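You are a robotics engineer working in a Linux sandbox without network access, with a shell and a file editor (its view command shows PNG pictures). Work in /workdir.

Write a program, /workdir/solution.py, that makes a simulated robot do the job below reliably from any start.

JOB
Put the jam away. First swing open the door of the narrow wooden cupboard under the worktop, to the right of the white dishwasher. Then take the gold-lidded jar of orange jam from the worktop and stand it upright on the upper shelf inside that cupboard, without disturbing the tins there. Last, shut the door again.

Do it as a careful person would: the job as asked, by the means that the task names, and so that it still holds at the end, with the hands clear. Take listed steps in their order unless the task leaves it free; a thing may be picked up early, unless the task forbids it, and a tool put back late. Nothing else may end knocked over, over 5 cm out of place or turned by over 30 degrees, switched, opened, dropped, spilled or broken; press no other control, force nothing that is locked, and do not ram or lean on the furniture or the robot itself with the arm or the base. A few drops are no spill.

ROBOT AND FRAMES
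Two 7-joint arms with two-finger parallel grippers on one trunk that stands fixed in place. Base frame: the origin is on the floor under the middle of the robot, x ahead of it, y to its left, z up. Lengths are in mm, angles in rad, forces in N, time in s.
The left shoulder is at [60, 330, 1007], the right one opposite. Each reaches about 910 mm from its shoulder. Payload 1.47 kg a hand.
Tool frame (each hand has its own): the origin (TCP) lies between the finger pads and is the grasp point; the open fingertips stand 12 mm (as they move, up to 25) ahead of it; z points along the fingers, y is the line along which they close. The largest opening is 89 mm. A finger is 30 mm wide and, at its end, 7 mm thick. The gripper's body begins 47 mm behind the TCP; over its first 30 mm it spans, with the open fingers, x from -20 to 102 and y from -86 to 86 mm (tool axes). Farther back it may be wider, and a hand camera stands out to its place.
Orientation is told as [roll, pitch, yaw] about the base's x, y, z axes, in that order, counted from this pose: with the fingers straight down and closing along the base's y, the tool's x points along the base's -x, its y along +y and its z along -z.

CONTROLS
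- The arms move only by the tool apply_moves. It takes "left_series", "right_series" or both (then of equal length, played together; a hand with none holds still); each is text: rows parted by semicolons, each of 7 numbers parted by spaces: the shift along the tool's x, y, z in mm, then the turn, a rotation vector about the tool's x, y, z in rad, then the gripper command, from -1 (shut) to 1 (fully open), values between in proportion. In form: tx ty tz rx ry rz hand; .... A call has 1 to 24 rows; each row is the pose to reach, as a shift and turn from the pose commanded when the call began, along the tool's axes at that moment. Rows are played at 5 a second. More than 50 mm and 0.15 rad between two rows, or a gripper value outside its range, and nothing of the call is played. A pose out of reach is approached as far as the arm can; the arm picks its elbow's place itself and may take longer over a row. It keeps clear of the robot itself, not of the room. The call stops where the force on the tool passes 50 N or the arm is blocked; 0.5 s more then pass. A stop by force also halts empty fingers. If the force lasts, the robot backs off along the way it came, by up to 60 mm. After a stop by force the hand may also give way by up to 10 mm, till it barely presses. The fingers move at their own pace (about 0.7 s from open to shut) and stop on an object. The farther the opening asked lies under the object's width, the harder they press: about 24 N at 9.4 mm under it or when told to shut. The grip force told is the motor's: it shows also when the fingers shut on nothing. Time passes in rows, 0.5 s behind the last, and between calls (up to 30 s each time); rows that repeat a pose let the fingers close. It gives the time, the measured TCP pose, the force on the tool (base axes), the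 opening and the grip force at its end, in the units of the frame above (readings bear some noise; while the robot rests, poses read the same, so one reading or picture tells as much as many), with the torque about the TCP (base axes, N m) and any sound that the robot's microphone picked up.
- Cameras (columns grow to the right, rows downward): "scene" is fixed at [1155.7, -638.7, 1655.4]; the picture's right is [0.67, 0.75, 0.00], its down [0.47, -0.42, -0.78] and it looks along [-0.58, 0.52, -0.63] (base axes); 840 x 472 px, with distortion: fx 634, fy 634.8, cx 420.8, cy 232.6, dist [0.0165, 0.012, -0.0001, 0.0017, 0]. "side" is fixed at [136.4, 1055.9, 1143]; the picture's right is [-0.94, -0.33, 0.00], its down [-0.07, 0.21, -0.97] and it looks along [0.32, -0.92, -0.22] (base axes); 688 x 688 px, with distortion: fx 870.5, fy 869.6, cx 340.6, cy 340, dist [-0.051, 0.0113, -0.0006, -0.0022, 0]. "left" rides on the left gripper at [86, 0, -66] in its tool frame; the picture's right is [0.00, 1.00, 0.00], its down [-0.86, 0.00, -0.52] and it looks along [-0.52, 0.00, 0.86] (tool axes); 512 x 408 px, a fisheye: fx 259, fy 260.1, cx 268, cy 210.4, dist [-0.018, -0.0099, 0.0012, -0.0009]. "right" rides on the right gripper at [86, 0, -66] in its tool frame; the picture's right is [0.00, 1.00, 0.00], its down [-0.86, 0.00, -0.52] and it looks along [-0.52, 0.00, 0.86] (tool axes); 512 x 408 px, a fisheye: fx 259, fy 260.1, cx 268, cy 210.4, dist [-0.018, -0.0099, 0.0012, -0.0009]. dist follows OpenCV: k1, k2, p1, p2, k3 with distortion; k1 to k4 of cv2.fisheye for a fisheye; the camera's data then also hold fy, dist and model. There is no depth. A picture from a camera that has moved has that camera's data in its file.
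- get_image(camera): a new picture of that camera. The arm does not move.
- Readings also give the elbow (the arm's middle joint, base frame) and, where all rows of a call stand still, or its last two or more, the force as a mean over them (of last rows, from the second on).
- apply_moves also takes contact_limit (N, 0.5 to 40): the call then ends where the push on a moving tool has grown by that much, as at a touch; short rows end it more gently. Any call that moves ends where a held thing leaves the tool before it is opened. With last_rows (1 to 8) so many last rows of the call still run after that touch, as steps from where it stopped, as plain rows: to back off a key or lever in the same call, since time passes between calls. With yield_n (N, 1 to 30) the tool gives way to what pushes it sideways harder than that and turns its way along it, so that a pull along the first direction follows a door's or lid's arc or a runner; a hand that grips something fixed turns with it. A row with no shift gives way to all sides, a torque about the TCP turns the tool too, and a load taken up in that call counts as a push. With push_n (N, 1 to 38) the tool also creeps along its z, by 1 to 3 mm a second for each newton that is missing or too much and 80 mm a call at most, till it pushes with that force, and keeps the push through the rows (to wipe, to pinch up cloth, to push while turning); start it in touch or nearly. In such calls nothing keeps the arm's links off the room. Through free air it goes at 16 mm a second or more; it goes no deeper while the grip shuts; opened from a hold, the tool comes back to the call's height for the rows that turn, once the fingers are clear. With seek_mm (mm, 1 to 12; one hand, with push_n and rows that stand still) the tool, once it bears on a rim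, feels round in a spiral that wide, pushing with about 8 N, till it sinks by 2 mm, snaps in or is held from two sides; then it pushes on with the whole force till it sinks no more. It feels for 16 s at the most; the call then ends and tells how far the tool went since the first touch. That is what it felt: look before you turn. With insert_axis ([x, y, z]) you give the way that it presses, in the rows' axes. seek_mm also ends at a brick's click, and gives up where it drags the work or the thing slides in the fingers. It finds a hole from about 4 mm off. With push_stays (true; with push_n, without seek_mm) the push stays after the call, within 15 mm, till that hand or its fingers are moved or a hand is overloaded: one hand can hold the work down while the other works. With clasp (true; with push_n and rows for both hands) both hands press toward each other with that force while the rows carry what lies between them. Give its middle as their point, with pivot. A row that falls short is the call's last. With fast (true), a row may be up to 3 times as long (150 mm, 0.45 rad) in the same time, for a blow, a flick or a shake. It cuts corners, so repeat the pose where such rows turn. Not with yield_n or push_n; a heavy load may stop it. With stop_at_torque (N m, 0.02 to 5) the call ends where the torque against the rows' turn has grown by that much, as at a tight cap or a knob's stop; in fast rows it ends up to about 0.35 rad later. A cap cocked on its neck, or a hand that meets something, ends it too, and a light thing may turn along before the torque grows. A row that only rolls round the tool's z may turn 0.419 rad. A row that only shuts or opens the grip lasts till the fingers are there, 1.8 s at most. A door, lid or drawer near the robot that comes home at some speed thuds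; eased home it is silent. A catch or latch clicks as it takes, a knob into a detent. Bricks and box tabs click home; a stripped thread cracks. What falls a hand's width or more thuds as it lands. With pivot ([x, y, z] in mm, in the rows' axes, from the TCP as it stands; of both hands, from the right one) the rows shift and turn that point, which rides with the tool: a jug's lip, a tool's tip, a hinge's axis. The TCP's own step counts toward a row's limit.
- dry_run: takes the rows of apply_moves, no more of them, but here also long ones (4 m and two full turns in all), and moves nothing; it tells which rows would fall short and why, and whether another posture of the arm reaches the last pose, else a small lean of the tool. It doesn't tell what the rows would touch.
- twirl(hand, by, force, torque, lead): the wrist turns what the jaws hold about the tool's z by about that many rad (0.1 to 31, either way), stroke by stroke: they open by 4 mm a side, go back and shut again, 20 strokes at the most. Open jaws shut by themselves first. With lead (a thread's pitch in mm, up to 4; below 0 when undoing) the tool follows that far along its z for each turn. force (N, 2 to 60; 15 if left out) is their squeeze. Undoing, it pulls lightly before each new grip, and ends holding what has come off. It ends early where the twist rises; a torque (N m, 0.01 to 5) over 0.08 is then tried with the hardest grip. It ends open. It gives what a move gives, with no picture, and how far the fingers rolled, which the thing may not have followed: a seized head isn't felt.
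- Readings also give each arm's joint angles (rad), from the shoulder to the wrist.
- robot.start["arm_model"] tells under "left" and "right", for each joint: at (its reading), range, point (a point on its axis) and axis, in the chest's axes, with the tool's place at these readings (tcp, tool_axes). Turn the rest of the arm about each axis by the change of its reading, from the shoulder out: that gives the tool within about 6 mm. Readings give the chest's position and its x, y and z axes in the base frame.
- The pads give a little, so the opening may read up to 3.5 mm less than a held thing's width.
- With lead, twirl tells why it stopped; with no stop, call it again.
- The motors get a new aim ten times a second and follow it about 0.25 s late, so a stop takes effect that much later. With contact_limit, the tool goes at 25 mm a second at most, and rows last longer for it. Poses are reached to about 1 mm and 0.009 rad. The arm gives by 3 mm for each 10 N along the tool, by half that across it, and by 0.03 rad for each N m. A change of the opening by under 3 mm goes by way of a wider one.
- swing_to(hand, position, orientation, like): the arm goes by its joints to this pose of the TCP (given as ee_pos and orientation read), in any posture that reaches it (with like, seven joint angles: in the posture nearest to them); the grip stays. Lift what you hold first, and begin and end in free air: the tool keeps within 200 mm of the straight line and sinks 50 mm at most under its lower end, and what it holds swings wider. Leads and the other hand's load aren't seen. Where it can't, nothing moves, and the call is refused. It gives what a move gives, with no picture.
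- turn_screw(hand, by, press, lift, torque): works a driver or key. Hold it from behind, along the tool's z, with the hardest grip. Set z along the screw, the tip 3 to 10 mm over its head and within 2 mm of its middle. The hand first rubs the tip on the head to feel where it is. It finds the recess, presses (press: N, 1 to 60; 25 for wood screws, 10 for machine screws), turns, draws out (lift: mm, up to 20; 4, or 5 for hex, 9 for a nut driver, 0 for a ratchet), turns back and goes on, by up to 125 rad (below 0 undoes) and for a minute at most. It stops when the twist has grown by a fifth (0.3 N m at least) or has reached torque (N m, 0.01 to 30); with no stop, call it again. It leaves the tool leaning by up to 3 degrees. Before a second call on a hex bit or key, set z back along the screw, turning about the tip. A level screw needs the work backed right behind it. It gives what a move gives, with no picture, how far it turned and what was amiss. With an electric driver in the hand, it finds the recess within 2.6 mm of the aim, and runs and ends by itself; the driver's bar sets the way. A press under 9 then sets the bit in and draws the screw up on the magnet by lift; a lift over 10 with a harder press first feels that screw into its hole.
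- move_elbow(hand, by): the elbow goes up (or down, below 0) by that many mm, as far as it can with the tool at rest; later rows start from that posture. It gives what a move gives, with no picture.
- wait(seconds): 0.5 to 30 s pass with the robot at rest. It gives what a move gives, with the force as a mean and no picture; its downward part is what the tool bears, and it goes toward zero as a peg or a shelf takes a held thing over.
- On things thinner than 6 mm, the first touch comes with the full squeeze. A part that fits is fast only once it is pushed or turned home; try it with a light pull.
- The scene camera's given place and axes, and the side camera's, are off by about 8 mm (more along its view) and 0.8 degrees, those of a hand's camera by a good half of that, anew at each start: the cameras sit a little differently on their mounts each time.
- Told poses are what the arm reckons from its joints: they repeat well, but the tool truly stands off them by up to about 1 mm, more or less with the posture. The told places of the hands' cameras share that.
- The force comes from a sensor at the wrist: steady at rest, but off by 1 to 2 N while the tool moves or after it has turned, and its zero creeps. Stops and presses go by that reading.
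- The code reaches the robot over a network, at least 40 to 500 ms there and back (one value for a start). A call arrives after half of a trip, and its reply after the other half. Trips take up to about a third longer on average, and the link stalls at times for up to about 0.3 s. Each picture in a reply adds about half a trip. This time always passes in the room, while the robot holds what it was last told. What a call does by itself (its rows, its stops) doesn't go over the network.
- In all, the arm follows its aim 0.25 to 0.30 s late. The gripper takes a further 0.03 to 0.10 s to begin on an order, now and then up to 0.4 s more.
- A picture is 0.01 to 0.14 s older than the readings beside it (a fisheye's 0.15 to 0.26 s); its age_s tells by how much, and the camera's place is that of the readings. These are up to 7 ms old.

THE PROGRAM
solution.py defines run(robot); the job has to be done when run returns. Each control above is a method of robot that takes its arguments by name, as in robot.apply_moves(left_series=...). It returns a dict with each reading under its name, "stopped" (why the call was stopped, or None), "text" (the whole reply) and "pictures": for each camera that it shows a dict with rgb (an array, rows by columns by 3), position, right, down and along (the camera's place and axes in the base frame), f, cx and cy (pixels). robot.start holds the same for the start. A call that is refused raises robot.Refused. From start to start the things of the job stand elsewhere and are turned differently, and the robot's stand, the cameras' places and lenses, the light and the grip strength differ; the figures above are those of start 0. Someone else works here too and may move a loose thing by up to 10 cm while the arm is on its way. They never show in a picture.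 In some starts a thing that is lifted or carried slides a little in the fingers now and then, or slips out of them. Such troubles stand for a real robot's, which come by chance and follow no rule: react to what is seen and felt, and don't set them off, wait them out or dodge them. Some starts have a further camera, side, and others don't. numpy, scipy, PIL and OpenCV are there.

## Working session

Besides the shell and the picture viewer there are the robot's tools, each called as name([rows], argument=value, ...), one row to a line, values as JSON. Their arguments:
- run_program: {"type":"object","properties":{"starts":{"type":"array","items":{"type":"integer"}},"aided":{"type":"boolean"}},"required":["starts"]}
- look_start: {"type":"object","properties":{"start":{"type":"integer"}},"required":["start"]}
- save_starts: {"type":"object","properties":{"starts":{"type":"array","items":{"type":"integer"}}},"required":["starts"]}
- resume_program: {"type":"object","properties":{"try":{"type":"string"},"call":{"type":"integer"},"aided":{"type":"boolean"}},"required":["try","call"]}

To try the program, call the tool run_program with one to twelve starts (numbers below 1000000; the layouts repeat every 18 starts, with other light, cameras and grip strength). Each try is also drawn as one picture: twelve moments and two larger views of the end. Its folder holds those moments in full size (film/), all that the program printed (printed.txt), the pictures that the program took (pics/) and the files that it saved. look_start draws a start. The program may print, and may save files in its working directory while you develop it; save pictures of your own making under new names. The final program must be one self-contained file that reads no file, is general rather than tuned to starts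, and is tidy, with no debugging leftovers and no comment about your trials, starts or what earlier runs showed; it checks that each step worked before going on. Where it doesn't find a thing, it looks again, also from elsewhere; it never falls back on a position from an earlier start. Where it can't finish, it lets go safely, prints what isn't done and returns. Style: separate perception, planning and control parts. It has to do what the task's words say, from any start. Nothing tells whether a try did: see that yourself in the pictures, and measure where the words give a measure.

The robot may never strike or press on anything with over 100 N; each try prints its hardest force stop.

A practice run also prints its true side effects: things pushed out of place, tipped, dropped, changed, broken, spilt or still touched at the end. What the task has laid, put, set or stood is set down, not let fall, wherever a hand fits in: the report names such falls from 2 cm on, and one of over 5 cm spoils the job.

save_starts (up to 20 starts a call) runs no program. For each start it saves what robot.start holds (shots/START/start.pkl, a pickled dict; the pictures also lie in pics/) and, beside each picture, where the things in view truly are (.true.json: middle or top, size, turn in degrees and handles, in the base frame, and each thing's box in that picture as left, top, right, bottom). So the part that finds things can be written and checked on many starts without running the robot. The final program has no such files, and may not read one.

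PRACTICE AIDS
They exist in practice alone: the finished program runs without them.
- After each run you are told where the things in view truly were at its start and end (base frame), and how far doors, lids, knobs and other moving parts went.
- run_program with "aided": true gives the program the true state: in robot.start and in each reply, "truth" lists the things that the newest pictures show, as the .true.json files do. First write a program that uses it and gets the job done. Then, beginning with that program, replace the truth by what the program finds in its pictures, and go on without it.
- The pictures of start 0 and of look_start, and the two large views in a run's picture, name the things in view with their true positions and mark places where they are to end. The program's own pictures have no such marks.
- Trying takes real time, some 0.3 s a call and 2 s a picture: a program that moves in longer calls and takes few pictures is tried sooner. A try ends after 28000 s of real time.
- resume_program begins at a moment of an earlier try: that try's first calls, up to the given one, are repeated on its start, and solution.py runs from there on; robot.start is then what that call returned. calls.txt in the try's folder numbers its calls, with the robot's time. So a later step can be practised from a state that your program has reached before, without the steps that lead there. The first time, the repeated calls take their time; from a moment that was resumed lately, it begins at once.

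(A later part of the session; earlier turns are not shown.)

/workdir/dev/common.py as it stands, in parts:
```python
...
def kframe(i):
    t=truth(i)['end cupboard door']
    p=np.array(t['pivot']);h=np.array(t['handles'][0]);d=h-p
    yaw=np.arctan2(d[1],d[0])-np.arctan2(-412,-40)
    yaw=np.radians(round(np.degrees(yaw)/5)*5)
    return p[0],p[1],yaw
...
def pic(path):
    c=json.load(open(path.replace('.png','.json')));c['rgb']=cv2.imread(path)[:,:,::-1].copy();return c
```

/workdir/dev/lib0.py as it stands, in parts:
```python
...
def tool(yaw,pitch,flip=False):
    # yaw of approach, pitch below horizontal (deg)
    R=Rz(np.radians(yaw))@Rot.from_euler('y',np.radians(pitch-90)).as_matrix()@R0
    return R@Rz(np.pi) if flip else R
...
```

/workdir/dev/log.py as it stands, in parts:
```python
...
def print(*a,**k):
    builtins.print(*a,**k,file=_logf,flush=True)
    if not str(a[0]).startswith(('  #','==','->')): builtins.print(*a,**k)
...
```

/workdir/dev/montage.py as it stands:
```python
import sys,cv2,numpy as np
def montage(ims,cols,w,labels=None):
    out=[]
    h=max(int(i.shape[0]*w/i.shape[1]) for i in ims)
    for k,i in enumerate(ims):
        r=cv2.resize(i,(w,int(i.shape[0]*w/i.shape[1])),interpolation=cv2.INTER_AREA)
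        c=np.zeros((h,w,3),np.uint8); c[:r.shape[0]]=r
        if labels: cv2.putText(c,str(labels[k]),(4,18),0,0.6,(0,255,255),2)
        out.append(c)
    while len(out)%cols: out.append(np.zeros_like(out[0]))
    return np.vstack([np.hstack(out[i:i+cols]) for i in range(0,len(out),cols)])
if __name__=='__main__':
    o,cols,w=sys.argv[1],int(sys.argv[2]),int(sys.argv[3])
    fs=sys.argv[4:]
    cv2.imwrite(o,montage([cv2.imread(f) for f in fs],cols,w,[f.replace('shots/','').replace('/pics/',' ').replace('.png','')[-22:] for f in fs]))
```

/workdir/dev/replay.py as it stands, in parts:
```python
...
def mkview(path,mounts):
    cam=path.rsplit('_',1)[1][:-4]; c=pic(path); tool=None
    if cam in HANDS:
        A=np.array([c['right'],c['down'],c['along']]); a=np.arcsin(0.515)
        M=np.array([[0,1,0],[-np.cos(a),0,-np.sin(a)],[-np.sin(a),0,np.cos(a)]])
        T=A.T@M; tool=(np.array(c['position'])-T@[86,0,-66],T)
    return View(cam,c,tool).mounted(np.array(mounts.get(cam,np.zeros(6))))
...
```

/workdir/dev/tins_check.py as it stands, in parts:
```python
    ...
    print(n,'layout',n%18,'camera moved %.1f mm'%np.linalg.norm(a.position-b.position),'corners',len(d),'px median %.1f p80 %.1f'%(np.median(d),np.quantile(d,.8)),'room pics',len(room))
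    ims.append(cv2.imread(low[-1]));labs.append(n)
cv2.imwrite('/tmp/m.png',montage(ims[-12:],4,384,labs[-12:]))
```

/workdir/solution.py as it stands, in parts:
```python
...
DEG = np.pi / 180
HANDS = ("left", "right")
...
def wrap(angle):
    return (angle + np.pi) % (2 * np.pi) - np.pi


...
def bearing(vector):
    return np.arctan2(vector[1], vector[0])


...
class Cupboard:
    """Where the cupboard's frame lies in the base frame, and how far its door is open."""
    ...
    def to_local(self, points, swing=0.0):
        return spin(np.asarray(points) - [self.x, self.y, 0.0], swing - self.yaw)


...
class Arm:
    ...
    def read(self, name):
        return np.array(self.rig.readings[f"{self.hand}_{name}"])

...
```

View /tmp/m.png

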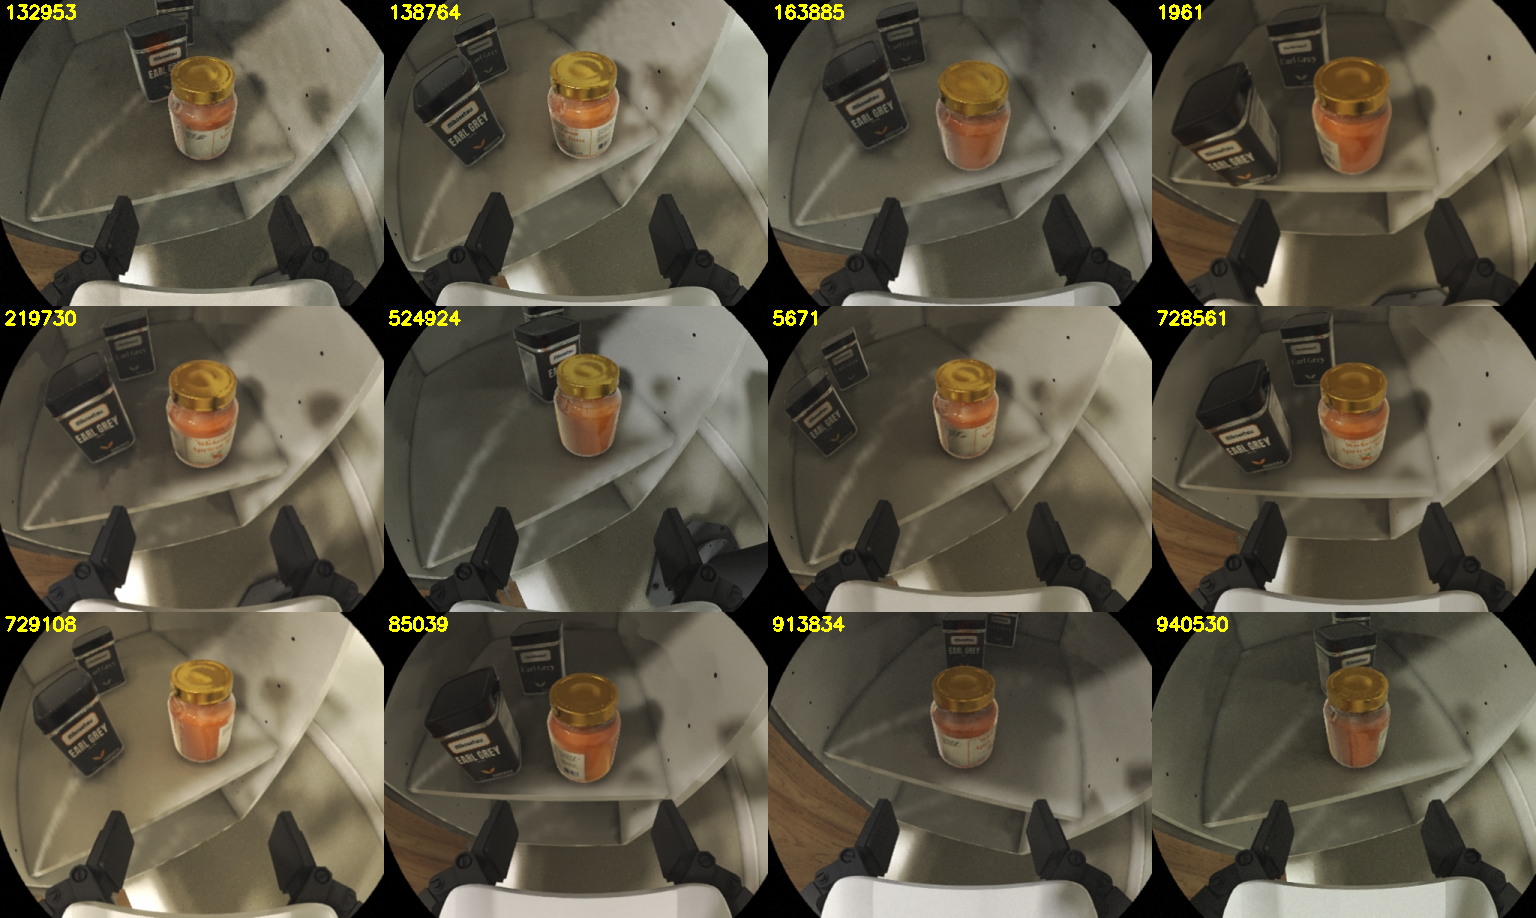

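run_program(starts=[811271,226048,174013,914885,174671,303458,328987,208650,565516,918777,710856,656225])

```text
start 811271: the program ran to its end; ended at 257 s after 118 calls; force stops 0; side effects: none; picture: runs/021_start811271/film.png
truly, at the start (base frame, mm): end cupboard door middle [624.0, 1.0, 509.0], turned to 0.0 degrees (shut 0.0, open 108.0); apricot jam jar middle [633.0, 6.0, 951.0], turned -75.0 degrees; lid middle [633.0, 6.0, 999.0], turned -75.0 degrees
truly, at the end (base frame, mm): end cupboard door middle [624.0, 1.0, 509.0], turned to -0.0 degrees (shut 0.0, open 108.0); apricot jam jar middle [710.0, -99.0, 570.0], turned -64.0 degrees
truly, parts that move: end cupboard door turns from 0 (shut) to 108 (open) degrees: 0 at the start, 0 to 95.5 on the way, -0 at the end; dishwasher start button slides from 0 (shut) to 2 (open) mm: -0 at the start, -0 to -0 on the way, -0 at the end; kettle switch turns from 0 (shut) to 14 (open) degrees: 0 at the start, 0 to 0 on the way, 0 at the end
Done: the jar stands on the upper shelf and the door is shut.

start 226048: the program ran to its end; ended at 287 s after 124 calls; force stops 0; side effects: none; picture: runs/021_start226048/film.png
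truly, at the start (base frame, mm): end cupboard door middle [513.0, -87.0, 509.0], turned to 0.0 degrees (shut 0.0, open 108.0); apricot jam jar middle [632.0, -199.0, 951.0], turned -107.0 degrees; lid middle [632.0, -199.0, 999.0], turned -107.0 degrees
truly, at the end (base frame, mm): end cupboard door middle [513.0, -87.0, 509.0], turned to 0.0 degrees (shut 0.0, open 108.0); apricot jam jar middle [500.0, -223.0, 570.0], turned -125.0 degrees
truly, parts that move: end cupboard door turns from 0 (shut) to 108 (open) degrees: 0 at the start, 0 to 95.3 on the way, 0 at the end; kettle switch turns from 0 (shut) to 14 (open) degrees: 0 at the start, 0 to 0 on the way, 0 at the end; dishwasher start button slides from 0 (shut) to 2 (open) mm: -0 at the start, -0 to -0 on the way, -0 at the end; kettle lid turns from 0 (shut) to 82 (open) degrees: -0 at the start, -0 to -0 on the way, -0 at the end
Done: the jar stands on the upper shelf and the door is shut.

start 174013: the program ran to its end; ended at 280 s after 122 calls; force stops 0; side effects: none; picture: runs/021_start174013/film.png
truly, at the start (base frame, mm): end cupboard door middle [654.0, -299.0, 509.0], turned to 0.0 degrees (shut 0.0, open 108.0); apricot jam jar middle [552.0, -478.0, 951.0], turned 89.0 degrees; lid middle [552.0, -478.0, 999.0], turned 89.0 degrees
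truly, at the end (base frame, mm): end cupboard door middle [654.0, -299.0, 509.0], turned to 0.0 degrees (shut 0.0, open 108.0); apricot jam jar middle [642.0, -428.0, 570.0], turned 120.0 degrees
truly, parts that move: end cupboard door turns from 0 (shut) to 108 (open) degrees: 0 at the start, 0 to 95.4 on the way, 0 at the end; dishwasher start button slides from 0 (shut) to 2 (open) mm: -0 at the start, -0 to -0 on the way, -0 at the end; kettle lid turns from 0 (shut) to 82 (open) degrees: -0 at the start, -0 to -0 on the way, -0 at the end; kettle switch turns from 0 (shut) to 14 (open) degrees: 0 at the start, 0 to 0 on the way, 0 at the end
Done: the jar stands on the upper shelf and the door is shut.

start 914885: the program ran to its end; ended at 312 s after 125 calls; force stops 0; side effects: none; picture: runs/021_start914885/film.png
truly, at the start (base frame, mm): end cupboard door middle [513.0, -87.0, 509.0], turned to 0.0 degrees (shut 0.0, open 108.0); apricot jam jar middle [627.0, -233.0, 951.0], turned 156.0 degrees; lid middle [627.0, -233.0, 999.0], turned 156.0 degrees
truly, at the end (base frame, mm): end cupboard door middle [513.0, -87.0, 509.0], turned to 0.0 degrees (shut 0.0, open 108.0); apricot jam jar middle [488.0, -233.0, 570.0], turned 126.0 degrees
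truly, parts that move: end cupboard door turns from 0 (shut) to 108 (open) degrees: 0 at the start, 0 to 95 on the way, 0 at the end; kettle switch turns from 0 (shut) to 14 (open) degrees: 0 at the start, 0 to 0 on the way, 0 at the end; dishwasher start button slides from 0 (shut) to 2 (open) mm: -0 at the start, -0 to -0 on the way, -0 at the end; kettle lid turns from 0 (shut) to 82 (open) degrees: -0 at the start, -0 to -0 on the way, -0 at the end
Done: the jar stands on the upper shelf and the door is shut.

start 174671: the program ran to its end; ended at 281 s after 125 calls; force stops 0; side effects: none; picture: runs/021_start174671/film.png
truly, at the start (base frame, mm): end cupboard door middle [513.0, -87.0, 509.0], turned to 0.0 degrees (shut 0.0, open 108.0); apricot jam jar middle [627.0, -233.0, 951.0], turned 156.0 degrees; lid middle [627.0, -233.0, 999.0], turned 156.0 degrees; kettle switch middle [704.0, -404.0, 938.0], turned to 0.0 degrees (shut 0.0, open 14.0)
truly, at the end (base frame, mm): end cupboard door middle [513.0, -87.0, 509.0], turned to 0.0 degrees (shut 0.0, open 108.0); apricot jam jar middle [488.0, -232.0, 570.0], turned 127.0 degrees
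truly, parts that move: end cupboard door turns from 0 (shut) to 108 (open) degrees: 0 at the start, 0 to 95.6 on the way, 0 at the end; kettle switch turns from 0 (shut) to 14 (open) degrees: 0 at the start, 0 to 0 on the way, 0 at the end; kettle lid turns from 0 (shut) to 82 (open) degrees: -0 at the start, -0 to -0 on the way, -0 at the end; dishwasher start button slides from 0 (shut) to 2 (open) mm: -0 at the start, -0 to -0 on the way, -0 at the end
Done: the jar stands on the upper shelf and the door is shut.

start 303458: the program ran to its end; ended at 282 s after 129 calls; force stops 0; side effects: none; picture: runs/021_start303458/film.png
truly, at the start (base frame, mm): end cupboard door middle [477.0, -122.0, 509.0], turned to 0.0 degrees (shut 0.0, open 108.0); apricot jam jar middle [457.0, -322.0, 951.0], turned -137.0 degrees; lid middle [457.0, -322.0, 999.0], turned -137.0 degrees; kettle switch middle [669.0, -439.0, 938.0], turned to 0.0 degrees (shut 0.0, open 14.0)
truly, at the end (base frame, mm): end cupboard door middle [477.0, -122.0, 509.0], turned to -0.0 degrees (shut 0.0, open 108.0); apricot jam jar middle [514.0, -208.0, 570.0], turned -93.0 degrees
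truly, parts that move: end cupboard door turns from 0 (shut) to 108 (open) degrees: 0 at the start, 0 to 95.2 on the way, -0 at the end; kettle switch turns from 0 (shut) to 14 (open) degrees: 0 at the start, 0 to 0 on the way, 0 at the end; kettle lid turns from 0 (shut) to 82 (open) degrees: -0 at the start, -0 to -0 on the way, -0 at the end; dishwasher start button slides from 0 (shut) to 2 (open) mm: -0 at the start, -0 to -0 on the way, -0 at the end
Done: the jar stands on the upper shelf and the door is shut.

start 328987: the program ran to its end; ended at 260 s after 114 calls; force stops 0; side effects: none; picture: runs/021_start328987/film.png
truly, at the start (base frame, mm): end cupboard door middle [624.0, 1.0, 509.0], turned to 0.0 degrees (shut 0.0, open 108.0); apricot jam jar middle [682.0, -51.0, 951.0], turned -57.0 degrees; lid middle [682.0, -51.0, 999.0], turned -57.0 degrees
truly, at the end (base frame, mm): end cupboard door middle [624.0, 1.0, 509.0], turned to 0.0 degrees (shut 0.0, open 108.0); apricot jam jar middle [709.0, -89.0, 570.0], turned -51.0 degrees; top end cupboard shelf top [912.0, 2.0, 519.0], turned -90.0 degrees
truly, parts that move: end cupboard door turns from 0 (shut) to 108 (open) degrees: 0 at the start, 0 to 95.3 on the way, 0 at the end; dishwasher start button slides from 0 (shut) to 2 (open) mm: -0 at the start, -0 to -0 on the way, -0 at the end; kettle switch turns from 0 (shut) to 14 (open) degrees: 0 at the start, 0 to 0 on the way, 0 at the end; kettle lid turns from 0 (shut) to 82 (open) degrees: -0 at the start, -0 to -0 on the way, -0 at the end
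Done: the jar stands on the upper shelf and the door is shut.

start 208650: the program ran to its end; ended at 275 s after 119 calls; force stops 0; side effects: none; picture: runs/021_start208650/film.png
truly, at the start (base frame, mm): end cupboard door middle [654.0, -299.0, 509.0], turned to 0.0 degrees (shut 0.0, open 108.0); apricot jam jar middle [553.0, -416.0, 951.0], turned -13.0 degrees; lid middle [553.0, -416.0, 999.0], turned -13.0 degrees
truly, at the end (base frame, mm): end cupboard door middle [654.0, -299.0, 509.0], turned to 0.0 degrees (shut 0.0, open 108.0); apricot jam jar middle [690.0, -384.0, 570.0], turned -6.0 degrees
truly, parts that move: end cupboard door turns from 0 (shut) to 108 (open) degrees: 0 at the start, 0 to 95.1 on the way, 0 at the end; dishwasher start button slides from 0 (shut) to 2 (open) mm: -0 at the start, -0 to -0 on the way, -0 at the end; kettle switch turns from 0 (shut) to 14 (open) degrees: 0 at the start, 0 to 0 on the way, 0 at the end
Done: the jar stands on the upper shelf and the door is shut.

start 565516: the program ran to its end; ended at 287 s after 122 calls; force stops 0; side effects: none; picture: runs/021_start565516/film.png
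truly, at the start (base frame, mm): end cupboard door middle [674.0, 51.0, 509.0], turned to 0.0 degrees (shut 0.0, open 108.0); apricot jam jar middle [777.0, -69.0, 951.0], turned -39.0 degrees; lid middle [777.0, -69.0, 999.0], turned -39.0 degrees
truly, at the end (base frame, mm): end cupboard door middle [674.0, 51.0, 509.0], turned to 0.0 degrees (shut 0.0, open 108.0); apricot jam jar middle [760.0, -39.0, 570.0], turned -33.0 degrees
truly, parts that move: end cupboard door turns from 0 (shut) to 108 (open) degrees: 0 at the start, 0 to 95.4 on the way, 0 at the end; dishwasher start button slides from 0 (shut) to 2 (open) mm: -0 at the start, -0 to -0 on the way, -0 at the end; kettle switch turns from 0 (shut) to 14 (open) degrees: 0 at the start, 0 to 0 on the way, 0 at the end; kettle lid turns from 0 (shut) to 82 (open) degrees: -0 at the start, -0 to -0 on the way, -0 at the end
Done: the jar stands on the upper shelf and the door is shut.

start 918777: the program ran to its end; ended at 286 s after 113 calls; force stops 0; side effects: none; picture: runs/021_start918777/film.png
truly, at the start (base frame, mm): end cupboard door middle [624.0, 1.0, 509.0], turned to 0.0 degrees (shut 0.0, open 108.0); apricot jam jar middle [656.0, -187.0, 951.0], turned 93.0 degrees; lid middle [656.0, -187.0, 999.0], turned 93.0 degrees
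truly, at the end (base frame, mm): end cupboard door middle [624.0, 1.0, 509.0], turned to 0.0 degrees (shut 0.0, open 108.0); apricot jam jar middle [707.0, -34.0, 570.0], turned 120.0 degrees; top end cupboard shelf top [912.0, 2.0, 519.0], turned -90.0 degrees
truly, parts that move: end cupboard door turns from 0 (shut) to 108 (open) degrees: 0 at the start, 0 to 95.1 on the way, 0 at the end; dishwasher start button slides from 0 (shut) to 2 (open) mm: -0 at the start, -0 to -0 on the way, -0 at the end; kettle switch turns from 0 (shut) to 14 (open) degrees: 0 at the start, 0 to 0 on the way, 0 at the end
Done: the jar stands on the upper shelf and the door is shut.

start 710856: the program ran to its end; ended at 253 s after 118 calls; force stops 0; side effects: none; picture: runs/021_start710856/film.png
truly, at the start (base frame, mm): end cupboard door middle [674.0, 51.0, 509.0], turned to 0.0 degrees (shut 0.0, open 108.0); apricot jam jar middle [821.0, -144.0, 951.0], turned 13.0 degrees
truly, at the end (base frame, mm): end cupboard door middle [674.0, 51.0, 509.0], turned to -0.0 degrees (shut 0.0, open 108.0); apricot jam jar middle [770.0, -47.0, 570.0], turned 30.0 degrees
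truly, parts that move: end cupboard door turns from 0 (shut) to 108 (open) degrees: 0 at the start, 0 to 95.2 on the way, -0 at the end; dishwasher start button slides from 0 (shut) to 2 (open) mm: -0 at the start, -0 to -0 on the way, -0 at the end; kettle switch turns from 0 (shut) to 14 (open) degrees: 0 at the start, 0 to 0 on the way, 0 at the end; kettle lid turns from 0 (shut) to 82 (open) degrees: -0 at the start, -0 to -0 on the way, -0 at the end
Done: the jar stands on the upper shelf and the door is shut.

start 656225: the program ran to its end; ended at 274 s after 125 calls; force stops 0; side effects: none; picture: runs/021_start656225/film.png
truly, at the start (base frame, mm): end cupboard door middle [513.0, -87.0, 509.0], turned to 0.0 degrees (shut 0.0, open 108.0); apricot jam jar middle [627.0, -233.0, 951.0], turned 156.0 degrees; lid middle [627.0, -233.0, 999.0], turned 156.0 degrees
truly, at the end (base frame, mm): end cupboard door middle [513.0, -87.0, 509.0], turned to 0.0 degrees (shut 0.0, open 108.0); apricot jam jar middle [489.0, -232.0, 570.0], turned 126.0 degrees
truly, parts that move: end cupboard door turns from 0 (shut) to 108 (open) degrees: 0 at the start, 0 to 95.8 on the way, 0 at the end; kettle switch turns from 0 (shut) to 14 (open) degrees: 0 at the start, 0 to 0 on the way, 0 at the end; dishwasher start button slides from 0 (shut) to 2 (open) mm: -0 at the start, -0 to -0 on the way, -0 at the end; kettle lid turns from 0 (shut) to 82 (open) degrees: -0 at the start, -0 to -0 on the way, -0 at the end
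Done: the jar stands on the upper shelf and the door is shut.
```

run_program(starts=[214957,188452,862709])

```text
start 214957: the program ran to its end; ended at 269 s after 110 calls; force stops 0; side effects: none; picture: runs/022_start214957/film.png
truly, at the start (base frame, mm): end cupboard door middle [624.0, 1.0, 509.0], turned to 0.0 degrees (shut 0.0, open 108.0); apricot jam jar middle [682.0, -51.0, 951.0], turned -57.0 degrees; lid middle [682.0, -51.0, 999.0], turned -57.0 degrees
truly, at the end (base frame, mm): end cupboard door middle [624.0, 1.0, 509.0], turned to 0.0 degrees (shut 0.0, open 108.0); apricot jam jar middle [730.0, -99.0, 570.0], turned -45.0 degrees; top end cupboard shelf top [912.0, 2.0, 519.0], turned -90.0 degrees
truly, parts that move: end cupboard door turns from 0 (shut) to 108 (open) degrees: 0 at the start, 0 to 95.4 on the way, 0 at the end; dishwasher start button slides from 0 (shut) to 2 (open) mm: -0 at the start, -0 to -0 on the way, -0 at the end; kettle switch turns from 0 (shut) to 14 (open) degrees: 0 at the start, 0 to 0 on the way, 0 at the end; kettle lid turns from 0 (shut) to 82 (open) degrees: -0 at the start, -0 to -0 on the way, -0 at the end
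Done: the jar stands on the upper shelf and the door is shut.

start 188452: the program ran to its end; ended at 265 s after 118 calls; force stops 0; side effects: none; picture: runs/022_start188452/film.png
truly, at the start (base frame, mm): end cupboard door middle [674.0, 51.0, 509.0], turned to 0.0 degrees (shut 0.0, open 108.0); apricot jam jar middle [777.0, -69.0, 951.0], turned -39.0 degrees
truly, at the end (base frame, mm): end cupboard door middle [674.0, 51.0, 509.0], turned to -0.0 degrees (shut 0.0, open 108.0); apricot jam jar middle [760.0, -39.0, 570.0], turned -30.0 degrees
truly, parts that move: end cupboard door turns from 0 (shut) to 108 (open) degrees: 0 at the start, 0 to 95.5 on the way, -0 at the end; dishwasher start button slides from 0 (shut) to 2 (open) mm: -0 at the start, -0 to -0 on the way, -0 at the end; kettle switch turns from 0 (shut) to 14 (open) degrees: 0 at the start, 0 to 0 on the way, 0 at the end; kettle lid turns from 0 (shut) to 82 (open) degrees: -0 at the start, -0 to -0 on the way, -0 at the end
Done: the jar stands on the upper shelf and the door is shut.

start 862709: the program ran to its end; ended at 258 s after 120 calls; force stops 0; side effects: none; picture: runs/022_start862709/film.png
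truly, at the start (base frame, mm): end cupboard door middle [513.0, -87.0, 509.0], turned to 0.0 degrees (shut 0.0, open 108.0); apricot jam jar middle [631.0, -187.0, 951.0], turned -66.0 degrees; lid middle [631.0, -187.0, 999.0], turned -66.0 degrees
truly, at the end (base frame, mm): end cupboard door middle [513.0, -87.0, 509.0], turned to 0.0 degrees (shut 0.0, open 108.0); apricot jam jar middle [512.0, -212.0, 570.0], turned -80.0 degrees
truly, parts that move: end cupboard door turns from 0 (shut) to 108 (open) degrees: 0 at the start, 0 to 95.6 on the way, 0 at the end; kettle switch turns from 0 (shut) to 14 (open) degrees: 0 at the start, 0 to 0 on the way, 0 at the end; dishwasher start button slides from 0 (shut) to 2 (open) mm: -0 at the start, -0 to -0 on the way, -0 at the end; kettle lid turns from 0 (shut) to 82 (open) degrees: -0 at the start, -0 to -0 on the way, -0 at the end
Done: the jar stands on the upper shelf and the door is shut.
```

```bash
cd /workdir && python3 -c "
import random
random.seed(11)
print([18*random.randrange(10,55000)+l for l in (6,9,15,16,13,2,5,8,14,7)])"
```

```text
[533832, 660519, 921741, 549484, 533191, 599240, 693077, 224198, 218012, 948499]
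```

run_program(starts=[533832,660519,921741,549484,533191,599240,693077,224198,218012,948499])

```text
start 533832: the program ran to its end; ended at 239 s after 111 calls; force stops 0; side effects: none; picture: runs/023_start533832/film.png
truly, at the start (base frame, mm): end cupboard door middle [624.0, 1.0, 509.0], turned to 0.0 degrees (shut 0.0, open 108.0); apricot jam jar middle [719.0, -103.0, 951.0], turned -55.0 degrees; lid middle [719.0, -103.0, 999.0], turned -55.0 degrees
truly, at the end (base frame, mm): end cupboard door middle [624.0, 1.0, 509.0], turned to 0.0 degrees (shut 0.0, open 108.0); apricot jam jar middle [708.0, -88.0, 570.0], turned -43.0 degrees; top end cupboard shelf top [912.0, 2.0, 519.0], turned -90.0 degrees
truly, parts that move: end cupboard door turns from 0 (shut) to 108 (open) degrees: 0 at the start, 0 to 95 on the way, 0 at the end; dishwasher start button slides from 0 (shut) to 2 (open) mm: -0 at the start, -0 to -0 on the way, -0 at the end; kettle switch turns from 0 (shut) to 14 (open) degrees: 0 at the start, 0 to 0 on the way, 0 at the end; kettle lid turns from 0 (shut) to 82 (open) degrees: -0 at the start, -0 to -0 on the way, -0 at the end
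Done: the jar stands on the upper shelf and the door is shut.

start 660519: the program ran to its end; ended at 262 s after 116 calls; force stops 0; side effects: none; picture: runs/023_start660519/film.png
truly, at the start (base frame, mm): end cupboard door middle [624.0, 1.0, 509.0], turned to 0.0 degrees (shut 0.0, open 108.0); apricot jam jar middle [630.0, -136.0, 951.0], turned -108.0 degrees; lid middle [630.0, -136.0, 999.0], turned -108.0 degrees
truly, at the end (base frame, mm): end cupboard door middle [624.0, 1.0, 509.0], turned to 0.0 degrees (shut 0.0, open 108.0); apricot jam jar middle [709.0, -99.0, 570.0], turned -88.0 degrees
truly, parts that move: end cupboard door turns from 0 (shut) to 108 (open) degrees: 0 at the start, 0 to 95.6 on the way, 0 at the end; light switch rocker turns from -7 (shut) to 7 (open) degrees: 7 at the start, 7 to 7 on the way, 7 at the end; dishwasher start button slides from 0 (shut) to 2 (open) mm: -0 at the start, -0 to -0 on the way, -0 at the end; kettle switch turns from 0 (shut) to 14 (open) degrees: 0 at the start, 0 to 0 on the way, 0 at the end
Done: the jar stands on the upper shelf and the door is shut.

start 921741: the program ran to its end; ended at 269 s after 118 calls; force stops 0; side effects: none; picture: runs/023_start921741/film.png
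truly, at the start (base frame, mm): end cupboard door middle [513.0, -157.0, 509.0], turned to 0.0 degrees (shut 0.0, open 108.0); apricot jam jar middle [455.0, -378.0, 951.0], turned 140.0 degrees; lid middle [455.0, -378.0, 999.0], turned 140.0 degrees
truly, at the end (base frame, mm): end cupboard door middle [513.0, -157.0, 509.0], turned to 0.0 degrees (shut 0.0, open 108.0); apricot jam jar middle [492.0, -285.0, 570.0], turned 146.0 degrees
truly, parts that move: end cupboard door turns from 0 (shut) to 108 (open) degrees: 0 at the start, 0 to 95.4 on the way, 0 at the end; dishwasher start button slides from 0 (shut) to 2 (open) mm: -0 at the start, -0 to -0 on the way, -0 at the end; kettle switch turns from 0 (shut) to 14 (open) degrees: 0 at the start, 0 to 0 on the way, 0 at the end; kettle lid turns from 0 (shut) to 82 (open) degrees: -0 at the start, -0 to -0 on the way, -0 at the end
Done: the jar stands on the upper shelf and the door is shut.

start 549484: the program ran to its end; ended at 248 s after 114 calls; force stops 0; side effects: none; picture: runs/023_start549484/film.png
truly, at the start (base frame, mm): end cupboard door middle [724.0, 1.0, 509.0], turned to 0.0 degrees (shut 0.0, open 108.0); apricot jam jar middle [785.0, -134.0, 951.0], turned 133.0 degrees
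truly, at the end (base frame, mm): end cupboard door middle [724.0, 1.0, 509.0], turned to 0.0 degrees (shut 0.0, open 108.0); apricot jam jar middle [797.0, -90.0, 570.0], turned 122.0 degrees
truly, parts that move: end cupboard door turns from 0 (shut) to 108 (open) degrees: 0 at the start, 0 to 95.3 on the way, 0 at the end; dishwasher start button slides from 0 (shut) to 2 (open) mm: -0 at the start, -0 to -0 on the way, -0 at the end; kettle switch turns from 0 (shut) to 14 (open) degrees: 0 at the start, 0 to 0 on the way, 0 at the end; kettle lid turns from 0 (shut) to 82 (open) degrees: -0 at the start, -0 to -0 on the way, -0 at the end
Done: the jar stands on the upper shelf and the door is shut.

start 533191: the program ran to its end; ended at 285 s after 120 calls; force stops 0; side effects: none; picture: runs/023_start533191/film.png
truly, at the start (base frame, mm): end cupboard door middle [724.0, 1.0, 509.0], turned to 0.0 degrees (shut 0.0, open 108.0); apricot jam jar middle [783.0, -115.0, 951.0], turned 106.0 degrees
truly, at the end (base frame, mm): end cupboard door middle [724.0, 1.0, 509.0], turned to 0.0 degrees (shut 0.0, open 108.0); apricot jam jar middle [802.0, -89.0, 570.0], turned 91.0 degrees
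truly, parts that move: end cupboard door turns from 0 (shut) to 108 (open) degrees: 0 at the start, 0 to 95.5 on the way, 0 at the end; dishwasher start button slides from 0 (shut) to 2 (open) mm: -0 at the start, -0 to -0 on the way, -0 at the end; kettle switch turns from 0 (shut) to 14 (open) degrees: 0 at the start, 0 to 0 on the way, 0 at the end; kettle lid turns from 0 (shut) to 82 (open) degrees: -0 at the start, -0 to -0 on the way, -0 at the end
Done: the jar stands on the upper shelf and the door is shut.

start 599240: the program ran to its end; ended at 244 s after 111 calls; force stops 0; side effects: none; picture: runs/023_start599240/film.png
truly, at the start (base frame, mm): end cupboard door middle [624.0, 1.0, 509.0], turned to 0.0 degrees (shut 0.0, open 108.0); apricot jam jar middle [775.0, 30.0, 951.0], turned -119.0 degrees
truly, at the end (base frame, mm): end cupboard door middle [624.0, 1.0, 509.0], turned to -0.0 degrees (shut 0.0, open 108.0); apricot jam jar middle [696.0, -107.0, 570.0], turned -155.0 degrees
truly, parts that move: end cupboard door turns from 0 (shut) to 108 (open) degrees: 0 at the start, 0 to 95.5 on the way, -0 at the end; dishwasher start button slides from 0 (shut) to 2 (open) mm: -0 at the start, -0 to -0 on the way, -0 at the end; kettle switch turns from 0 (shut) to 14 (open) degrees: 0 at the start, 0 to 0 on the way, 0 at the end; kettle lid turns from 0 (shut) to 82 (open) degrees: -0 at the start, -0 to -0 on the way, -0 at the end
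Done: the jar stands on the upper shelf and the door is shut.

start 693077: the program ran to its end; ended at 317 s after 147 calls; force stops 0; side effects: none; picture: runs/023_start693077/film.png
truly, at the start (base frame, mm): end cupboard door middle [513.0, -87.0, 509.0], turned to 0.0 degrees (shut 0.0, open 108.0); apricot jam jar middle [631.0, -187.0, 951.0], turned -66.0 degrees; lid middle [631.0, -187.0, 999.0], turned -66.0 degrees
truly, at the end (base frame, mm): end cupboard door middle [513.0, -87.0, 509.0], turned to 0.0 degrees (shut 0.0, open 108.0); apricot jam jar middle [509.0, -212.0, 570.0], turned -83.0 degrees
truly, parts that move: end cupboard door turns from 0 (shut) to 108 (open) degrees: 0 at the start, 0 to 95.4 on the way, 0 at the end; kettle switch turns from 0 (shut) to 14 (open) degrees: 0 at the start, 0 to 0 on the way, 0 at the end; dishwasher start button slides from 0 (shut) to 2 (open) mm: -0 at the start, -0 to -0 on the way, -0 at the end; kettle lid turns from 0 (shut) to 82 (open) degrees: -0 at the start, -0 to -0 on the way, -0 at the end
Backing off: the left arm stopped: what it holds slipped, and the fingers closed to 61 mm.
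Done: the jar stands on the upper shelf and the door is shut.

start 224198: the program ran to its end; ended at 249 s after 122 calls; force stops 0; side effects: none; picture: runs/023_start224198/film.png
truly, at the start (base frame, mm): end cupboard door middle [513.0, -16.0, 509.0], turned to 0.0 degrees (shut 0.0, open 108.0); apricot jam jar middle [511.0, -239.0, 951.0], turned 2.0 degrees; lid middle [511.0, -239.0, 999.0], turned 2.0 degrees; kettle switch middle [704.0, -333.0, 938.0], turned to 0.0 degrees (shut 0.0, open 14.0)
truly, at the end (base frame, mm): end cupboard door middle [513.0, -16.0, 509.0], turned to -0.0 degrees (shut 0.0, open 108.0); apricot jam jar middle [511.0, -142.0, 570.0], turned 21.0 degrees
truly, parts that move: end cupboard door turns from 0 (shut) to 108 (open) degrees: 0 at the start, 0 to 95.8 on the way, -0 at the end; kettle switch turns from 0 (shut) to 14 (open) degrees: 0 at the start, 0 to 0 on the way, 0 at the end; kettle lid turns from 0 (shut) to 82 (open) degrees: -0 at the start, -0 to -0 on the way, -0 at the end; dishwasher start button slides from 0 (shut) to 2 (open) mm: -0 at the start, -0 to -0 on the way, -0 at the end
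Done: the jar stands on the upper shelf and the door is shut.

start 218012: the program ran to its end; ended at 273 s after 116 calls; force stops 0; side effects: none; picture: runs/023_start218012/film.png
truly, at the start (base frame, mm): end cupboard door middle [477.0, -122.0, 509.0], turned to 0.0 degrees (shut 0.0, open 108.0); apricot jam jar middle [457.0, -322.0, 951.0], turned -137.0 degrees; lid middle [457.0, -322.0, 999.0], turned -137.0 degrees; kettle switch middle [669.0, -439.0, 938.0], turned to 0.0 degrees (shut 0.0, open 14.0)
truly, at the end (base frame, mm): end cupboard door middle [477.0, -122.0, 509.0], turned to 0.0 degrees (shut 0.0, open 108.0); apricot jam jar middle [477.0, -247.0, 570.0], turned -113.0 degrees
truly, parts that move: end cupboard door turns from 0 (shut) to 108 (open) degrees: 0 at the start, 0 to 95.8 on the way, 0 at the end; kettle switch turns from 0 (shut) to 14 (open) degrees: 0 at the start, 0 to 0 on the way, 0 at the end; dishwasher start button slides from 0 (shut) to 2 (open) mm: -0 at the start, -0 to -0 on the way, -0 at the end; kettle lid turns from 0 (shut) to 82 (open) degrees: -0 at the start, -0 to -0 on the way, -0 at the end
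Done: the jar stands on the upper shelf and the door is shut.

start 948499: the program ran to its end; ended at 305 s after 122 calls; force stops 0; side effects: none; picture: runs/023_start948499/film.png
truly, at the start (base frame, mm): end cupboard door middle [654.0, -299.0, 509.0], turned to 0.0 degrees (shut 0.0, open 108.0); apricot jam jar middle [552.0, -478.0, 951.0], turned 89.0 degrees; lid middle [552.0, -478.0, 999.0], turned 89.0 degrees
truly, at the end (base frame, mm): end cupboard door middle [654.0, -299.0, 509.0], turned to 0.0 degrees (shut 0.0, open 108.0); apricot jam jar middle [636.0, -422.0, 570.0], turned 121.0 degrees
truly, parts that move: end cupboard door turns from 0 (shut) to 108 (open) degrees: 0 at the start, 0 to 94.8 on the way, 0 at the end; dishwasher start button slides from 0 (shut) to 2 (open) mm: -0 at the start, -0 to -0 on the way, -0 at the end; kettle switch turns from 0 (shut) to 14 (open) degrees: 0 at the start, 0 to 0 on the way, 0 at the end; kettle lid turns from 0 (shut) to 82 (open) degrees: -0 at the start, -0 to -0 on the way, -0 at the end
Done: the jar stands on the upper shelf and the door is shut.
```

View /workdir/runs/023_start693077/film.png

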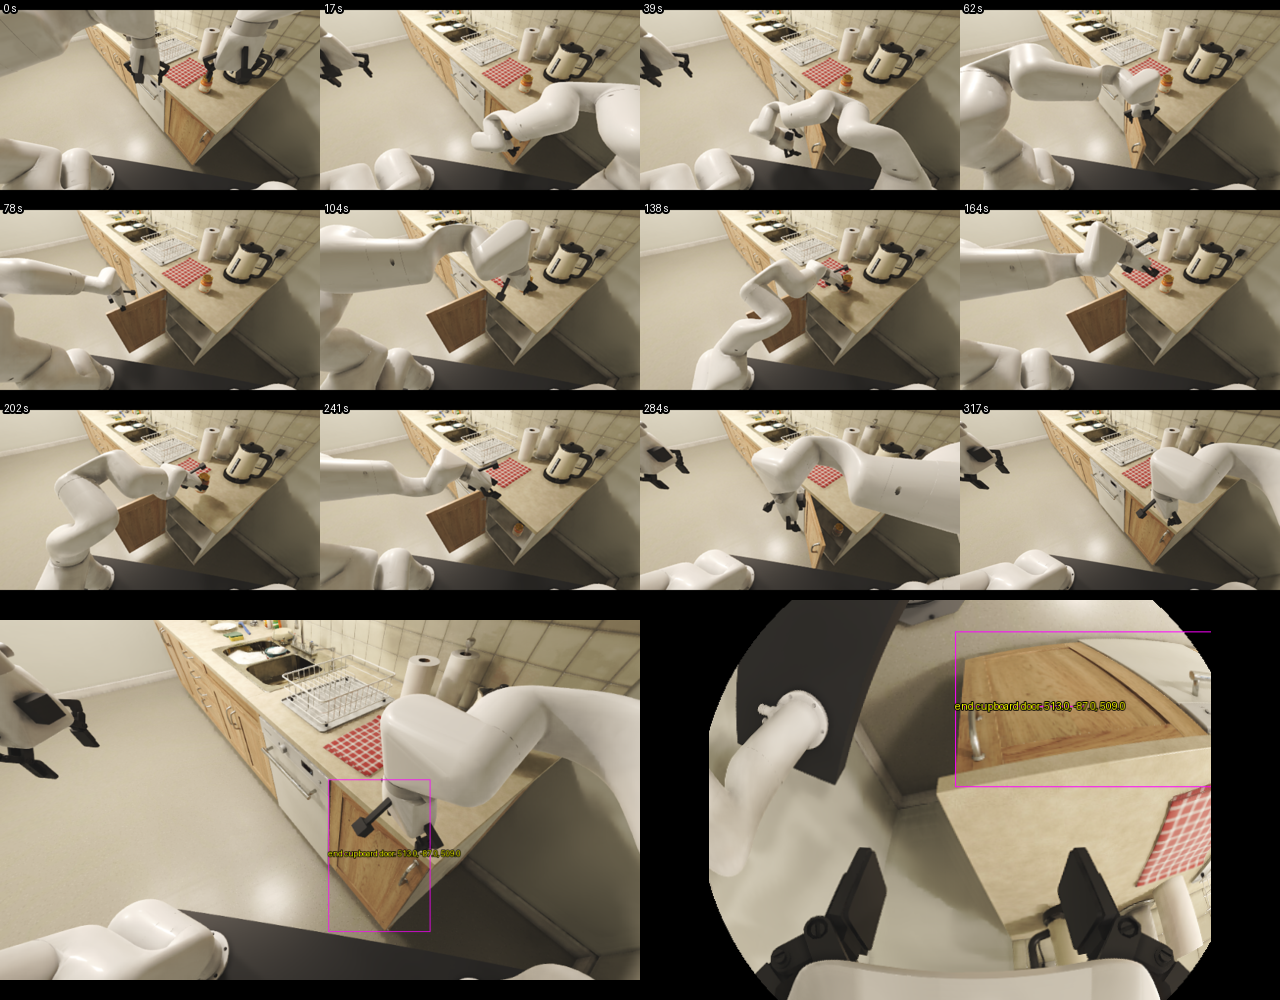

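```bash
cd /workdir && md5sum solution.py && OMP_NUM_THREADS=1 python3 dev/tins_check.py runs/021* runs/022* runs/023* 2>&1 | awk '{printf "%s:%s/%s ", $1, $12, $14} END {print ""}'; grep -c -E 'truth|DBG|open\(' solution.py
```

```text
41af46d64e717f3449a40116f0d73c31  solution.py
174013:0.7/0.8 174671:0.8/1.3 208650:1.1/3.7 226048:1.1/1.3 303458:2.0/2.6 328987:0.4/1.1 565516:0.3/0.6 656225:0.7/10.0 710856:0.4/0.5 811271:1.0/1.2 914885:0.8/1.4 918777:0.5/0.7 188452:1.5/1.7 214957:0.6/0.7 862709:0.9/1.1 218012:2.0/34.8 224198:0.5/0.9 533191:0.8/1.0 533832:0.5/0.6 549484:0.8/1.2 599240:0.5/0.8 660519:0.6/0.8 693077:0.4/0.6 921741:2.0/2.1 948499:2.0/2.1 
0
```

```bash
cd /workdir && sed -e "s/    ims.append(cv2.imread(low\[-1\]));labs.append(n)/    I=[cv2.imread(f) for f in low[-2:]];O=np.dstack([A,A,B]).astype(float);O=(O*1.8).clip(0,255).astype(np.uint8)\n    for u,w in zip(p[:,0],q[:,0]): cv2.circle(I[0],tuple(u.astype(int)),2,(0,255,0) if np.linalg.norm(u-w)<3 else (0,0,255),-1)\n    ims+=[i[:280] for i in I+[O]];labs+=[n,'after','overlay']/" -e "s/montage(ims\[-12:\],4,384/montage(ims[-12:],3,512/" dev/tins_check.py > dev/tins_check2.py && OMP_NUM_THREADS=1 python3 dev/tins_check2.py runs/021_start656225 runs/021_start208650 runs/023_start218012
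```

```text
656225 layout 17 camera moved 0.3 mm corners 40 px median 0.7 p80 10.0 room pics 0
208650 layout 12 camera moved 1.7 mm corners 35 px median 1.1 p80 3.7 room pics 0
218012 layout 14 camera moved 1.3 mm corners 3 px median 2.0 p80 34.8 room pics 0
```

View /tmp/m.png

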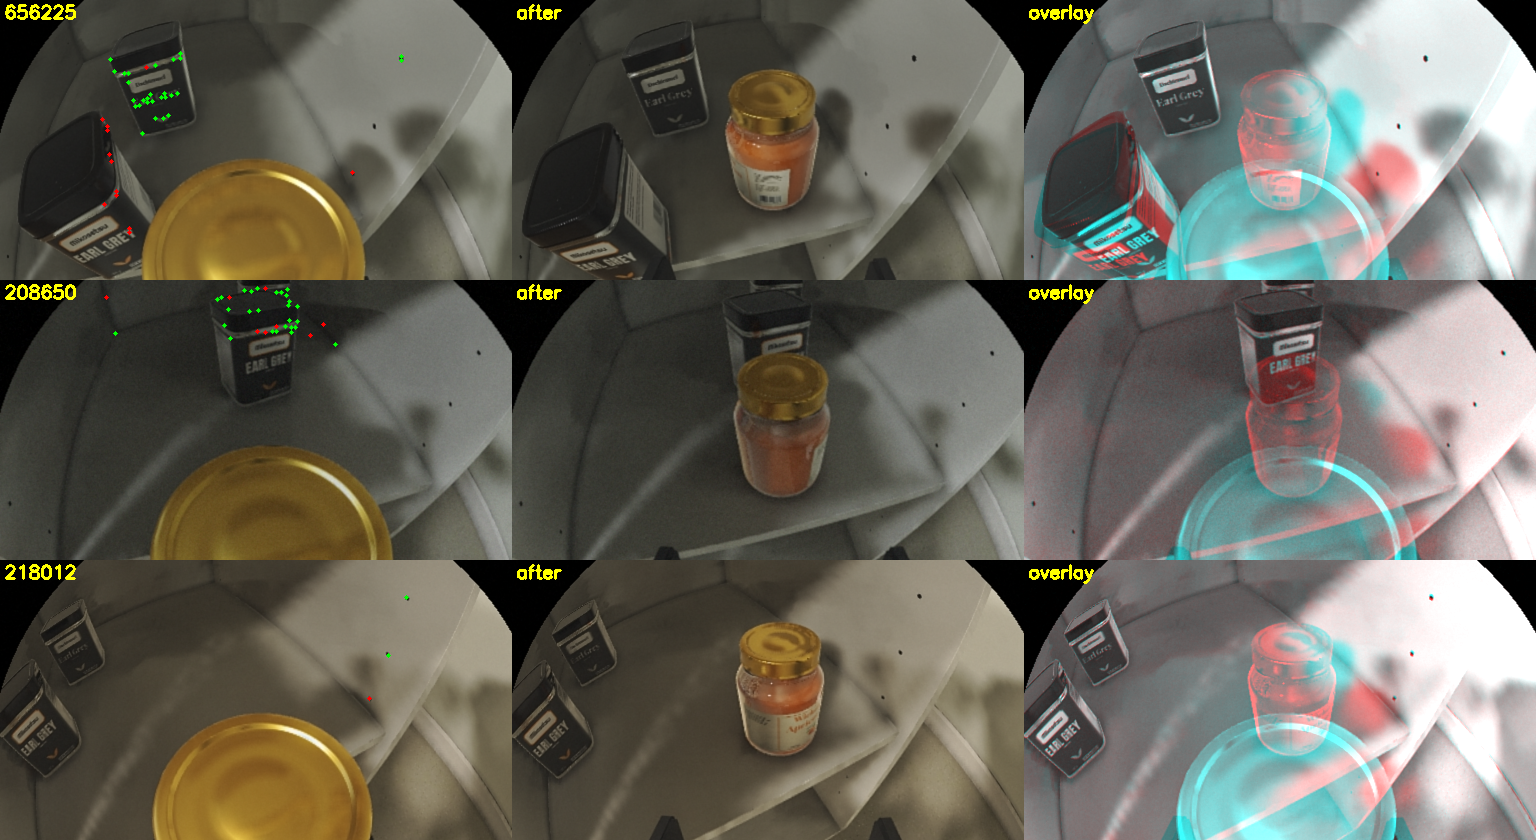

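```bash
cd /workdir && cp solution.py /tmp/solution_v2.py && cat > dev/tins3.py <<'E'
"""Before/after check of the tins: worst patch mismatch (after +-3 px alignment) on dark textured patches."""
exec(open('dev/replay.py').read())
import os
from montage import montage
os.chdir('dev')
from common import kframe
K={l:kframe(l) for l in range(18)}; os.chdir('..')
res=[]
for run in sys.argv[1:]:
    n=int(run.split('start')[1]); cup=Cupboard(*K[n%18])
    fs=[f for f in sorted(glob.glob(run+'/pics/*.png')) if '/000_' not in f and f[:-4].endswith(HANDS)]
    low=[f for f in fs if (p:=cup.to_local(pic(f)['position']))[2]<790 and p[0]>-100]
    if len(low)<2: continue
    a,b=(mkview(f,{}) for f in low[-2:]); A,B=(v.channels['light'].astype(np.float32) for v in (a,b))
    warm=cv2.dilate(((a.channels['warmth']>.45)|(b.channels['warmth']>.45)).astype(np.uint8),np.ones((3,3)))
    warm=cv2.dilate(cv2.morphologyEx(warm,cv2.MORPH_OPEN,np.ones((13,13))),np.ones((15,15)))
    dark=A<np.median(A[20:200,60:450])-.45; sc=[]
    for r in range(6,270,10):
        for c in range(20,470,10):
            s=np.s_[r:r+24,c:c+24]
            if warm[s].any() or dark[s].mean()<.3 or A[s].std()<.3 or np.hypot(r+12-210,c+12-268)>255: continue
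            sc.append(cv2.matchTemplate(B[r-3:r+27,c-3:c+27],A[s],cv2.TM_CCOEFF_NORMED).max())
    sc=np.array(sc); T=a.tool[1]; skew=wrap(bearing(T[:,2])-cup.yaw)/DEG
    O=np.dstack([A,A,B]);O=(np.exp(O-np.median(O[:280]))*150).clip(0,255).astype(np.uint8)[:310,:340]
    res.append(((sc<.85).sum(),len(sc),run[5:],n%18,round(skew),round(cup.to_local(a.tool[0])[1]),O))
res.sort(key=lambda r:-r[0])
for r in res[:int(os.environ.get('N',14))]: print(*r[:-1])
print(len(res),'runs; fewest patches',sorted(r[1] for r in res)[:5])
print('tight:',[(r[2][9:],r[3],r[4],r[0].item()) for r in res if r[3] in (7,9,11,17)])
cv2.imwrite('/tmp/m.png',montage([r[-1] for r in res[:12]],6,250,[r[2] for r in res[:12]]))
E
OMP_NUM_THREADS=1 python3 dev/tins3.py runs/019* runs/02*
```

```text
27 56 021_start914885 17 -15 -311
26 55 021_start656225 17 -15 -311
0 11 019_start15648 6 -30 -244
0 12 019_start188452 10 15 -290
0 24 019_start214957 1 -15 -225
0 14 019_start255848 14 -30 -250
0 44 019_start294309 9 0 -326
0 49 019_start329885 17 0 -330
0 54 019_start459591 15 -30 -264
0 5 019_start481660 16 -15 -284
0 61 019_start677218 4 -30 -274
0 26 019_start862709 5 -15 -281
0 6 019_start898977 3 0 -261
0 46 019_start903458 2 -29 -270
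49 runs; fewest patches [5, 6, 8, 9, 9]
tight: [('914885', 17, -15, 27), ('656225', 17, -15, 26), ('294309', 9, 0, 0), ('329885', 17, 0, 0), ('1961', 17, 0, 0), ('728561', 11, 0, 0), ('85039', 7, 0, 0), ('174013', 7, 0, 0), ('174671', 17, -15, 0), ('811271', 11, 0, 0), ('660519', 9, 0, 0), ('948499', 7, 0, 0)]
```

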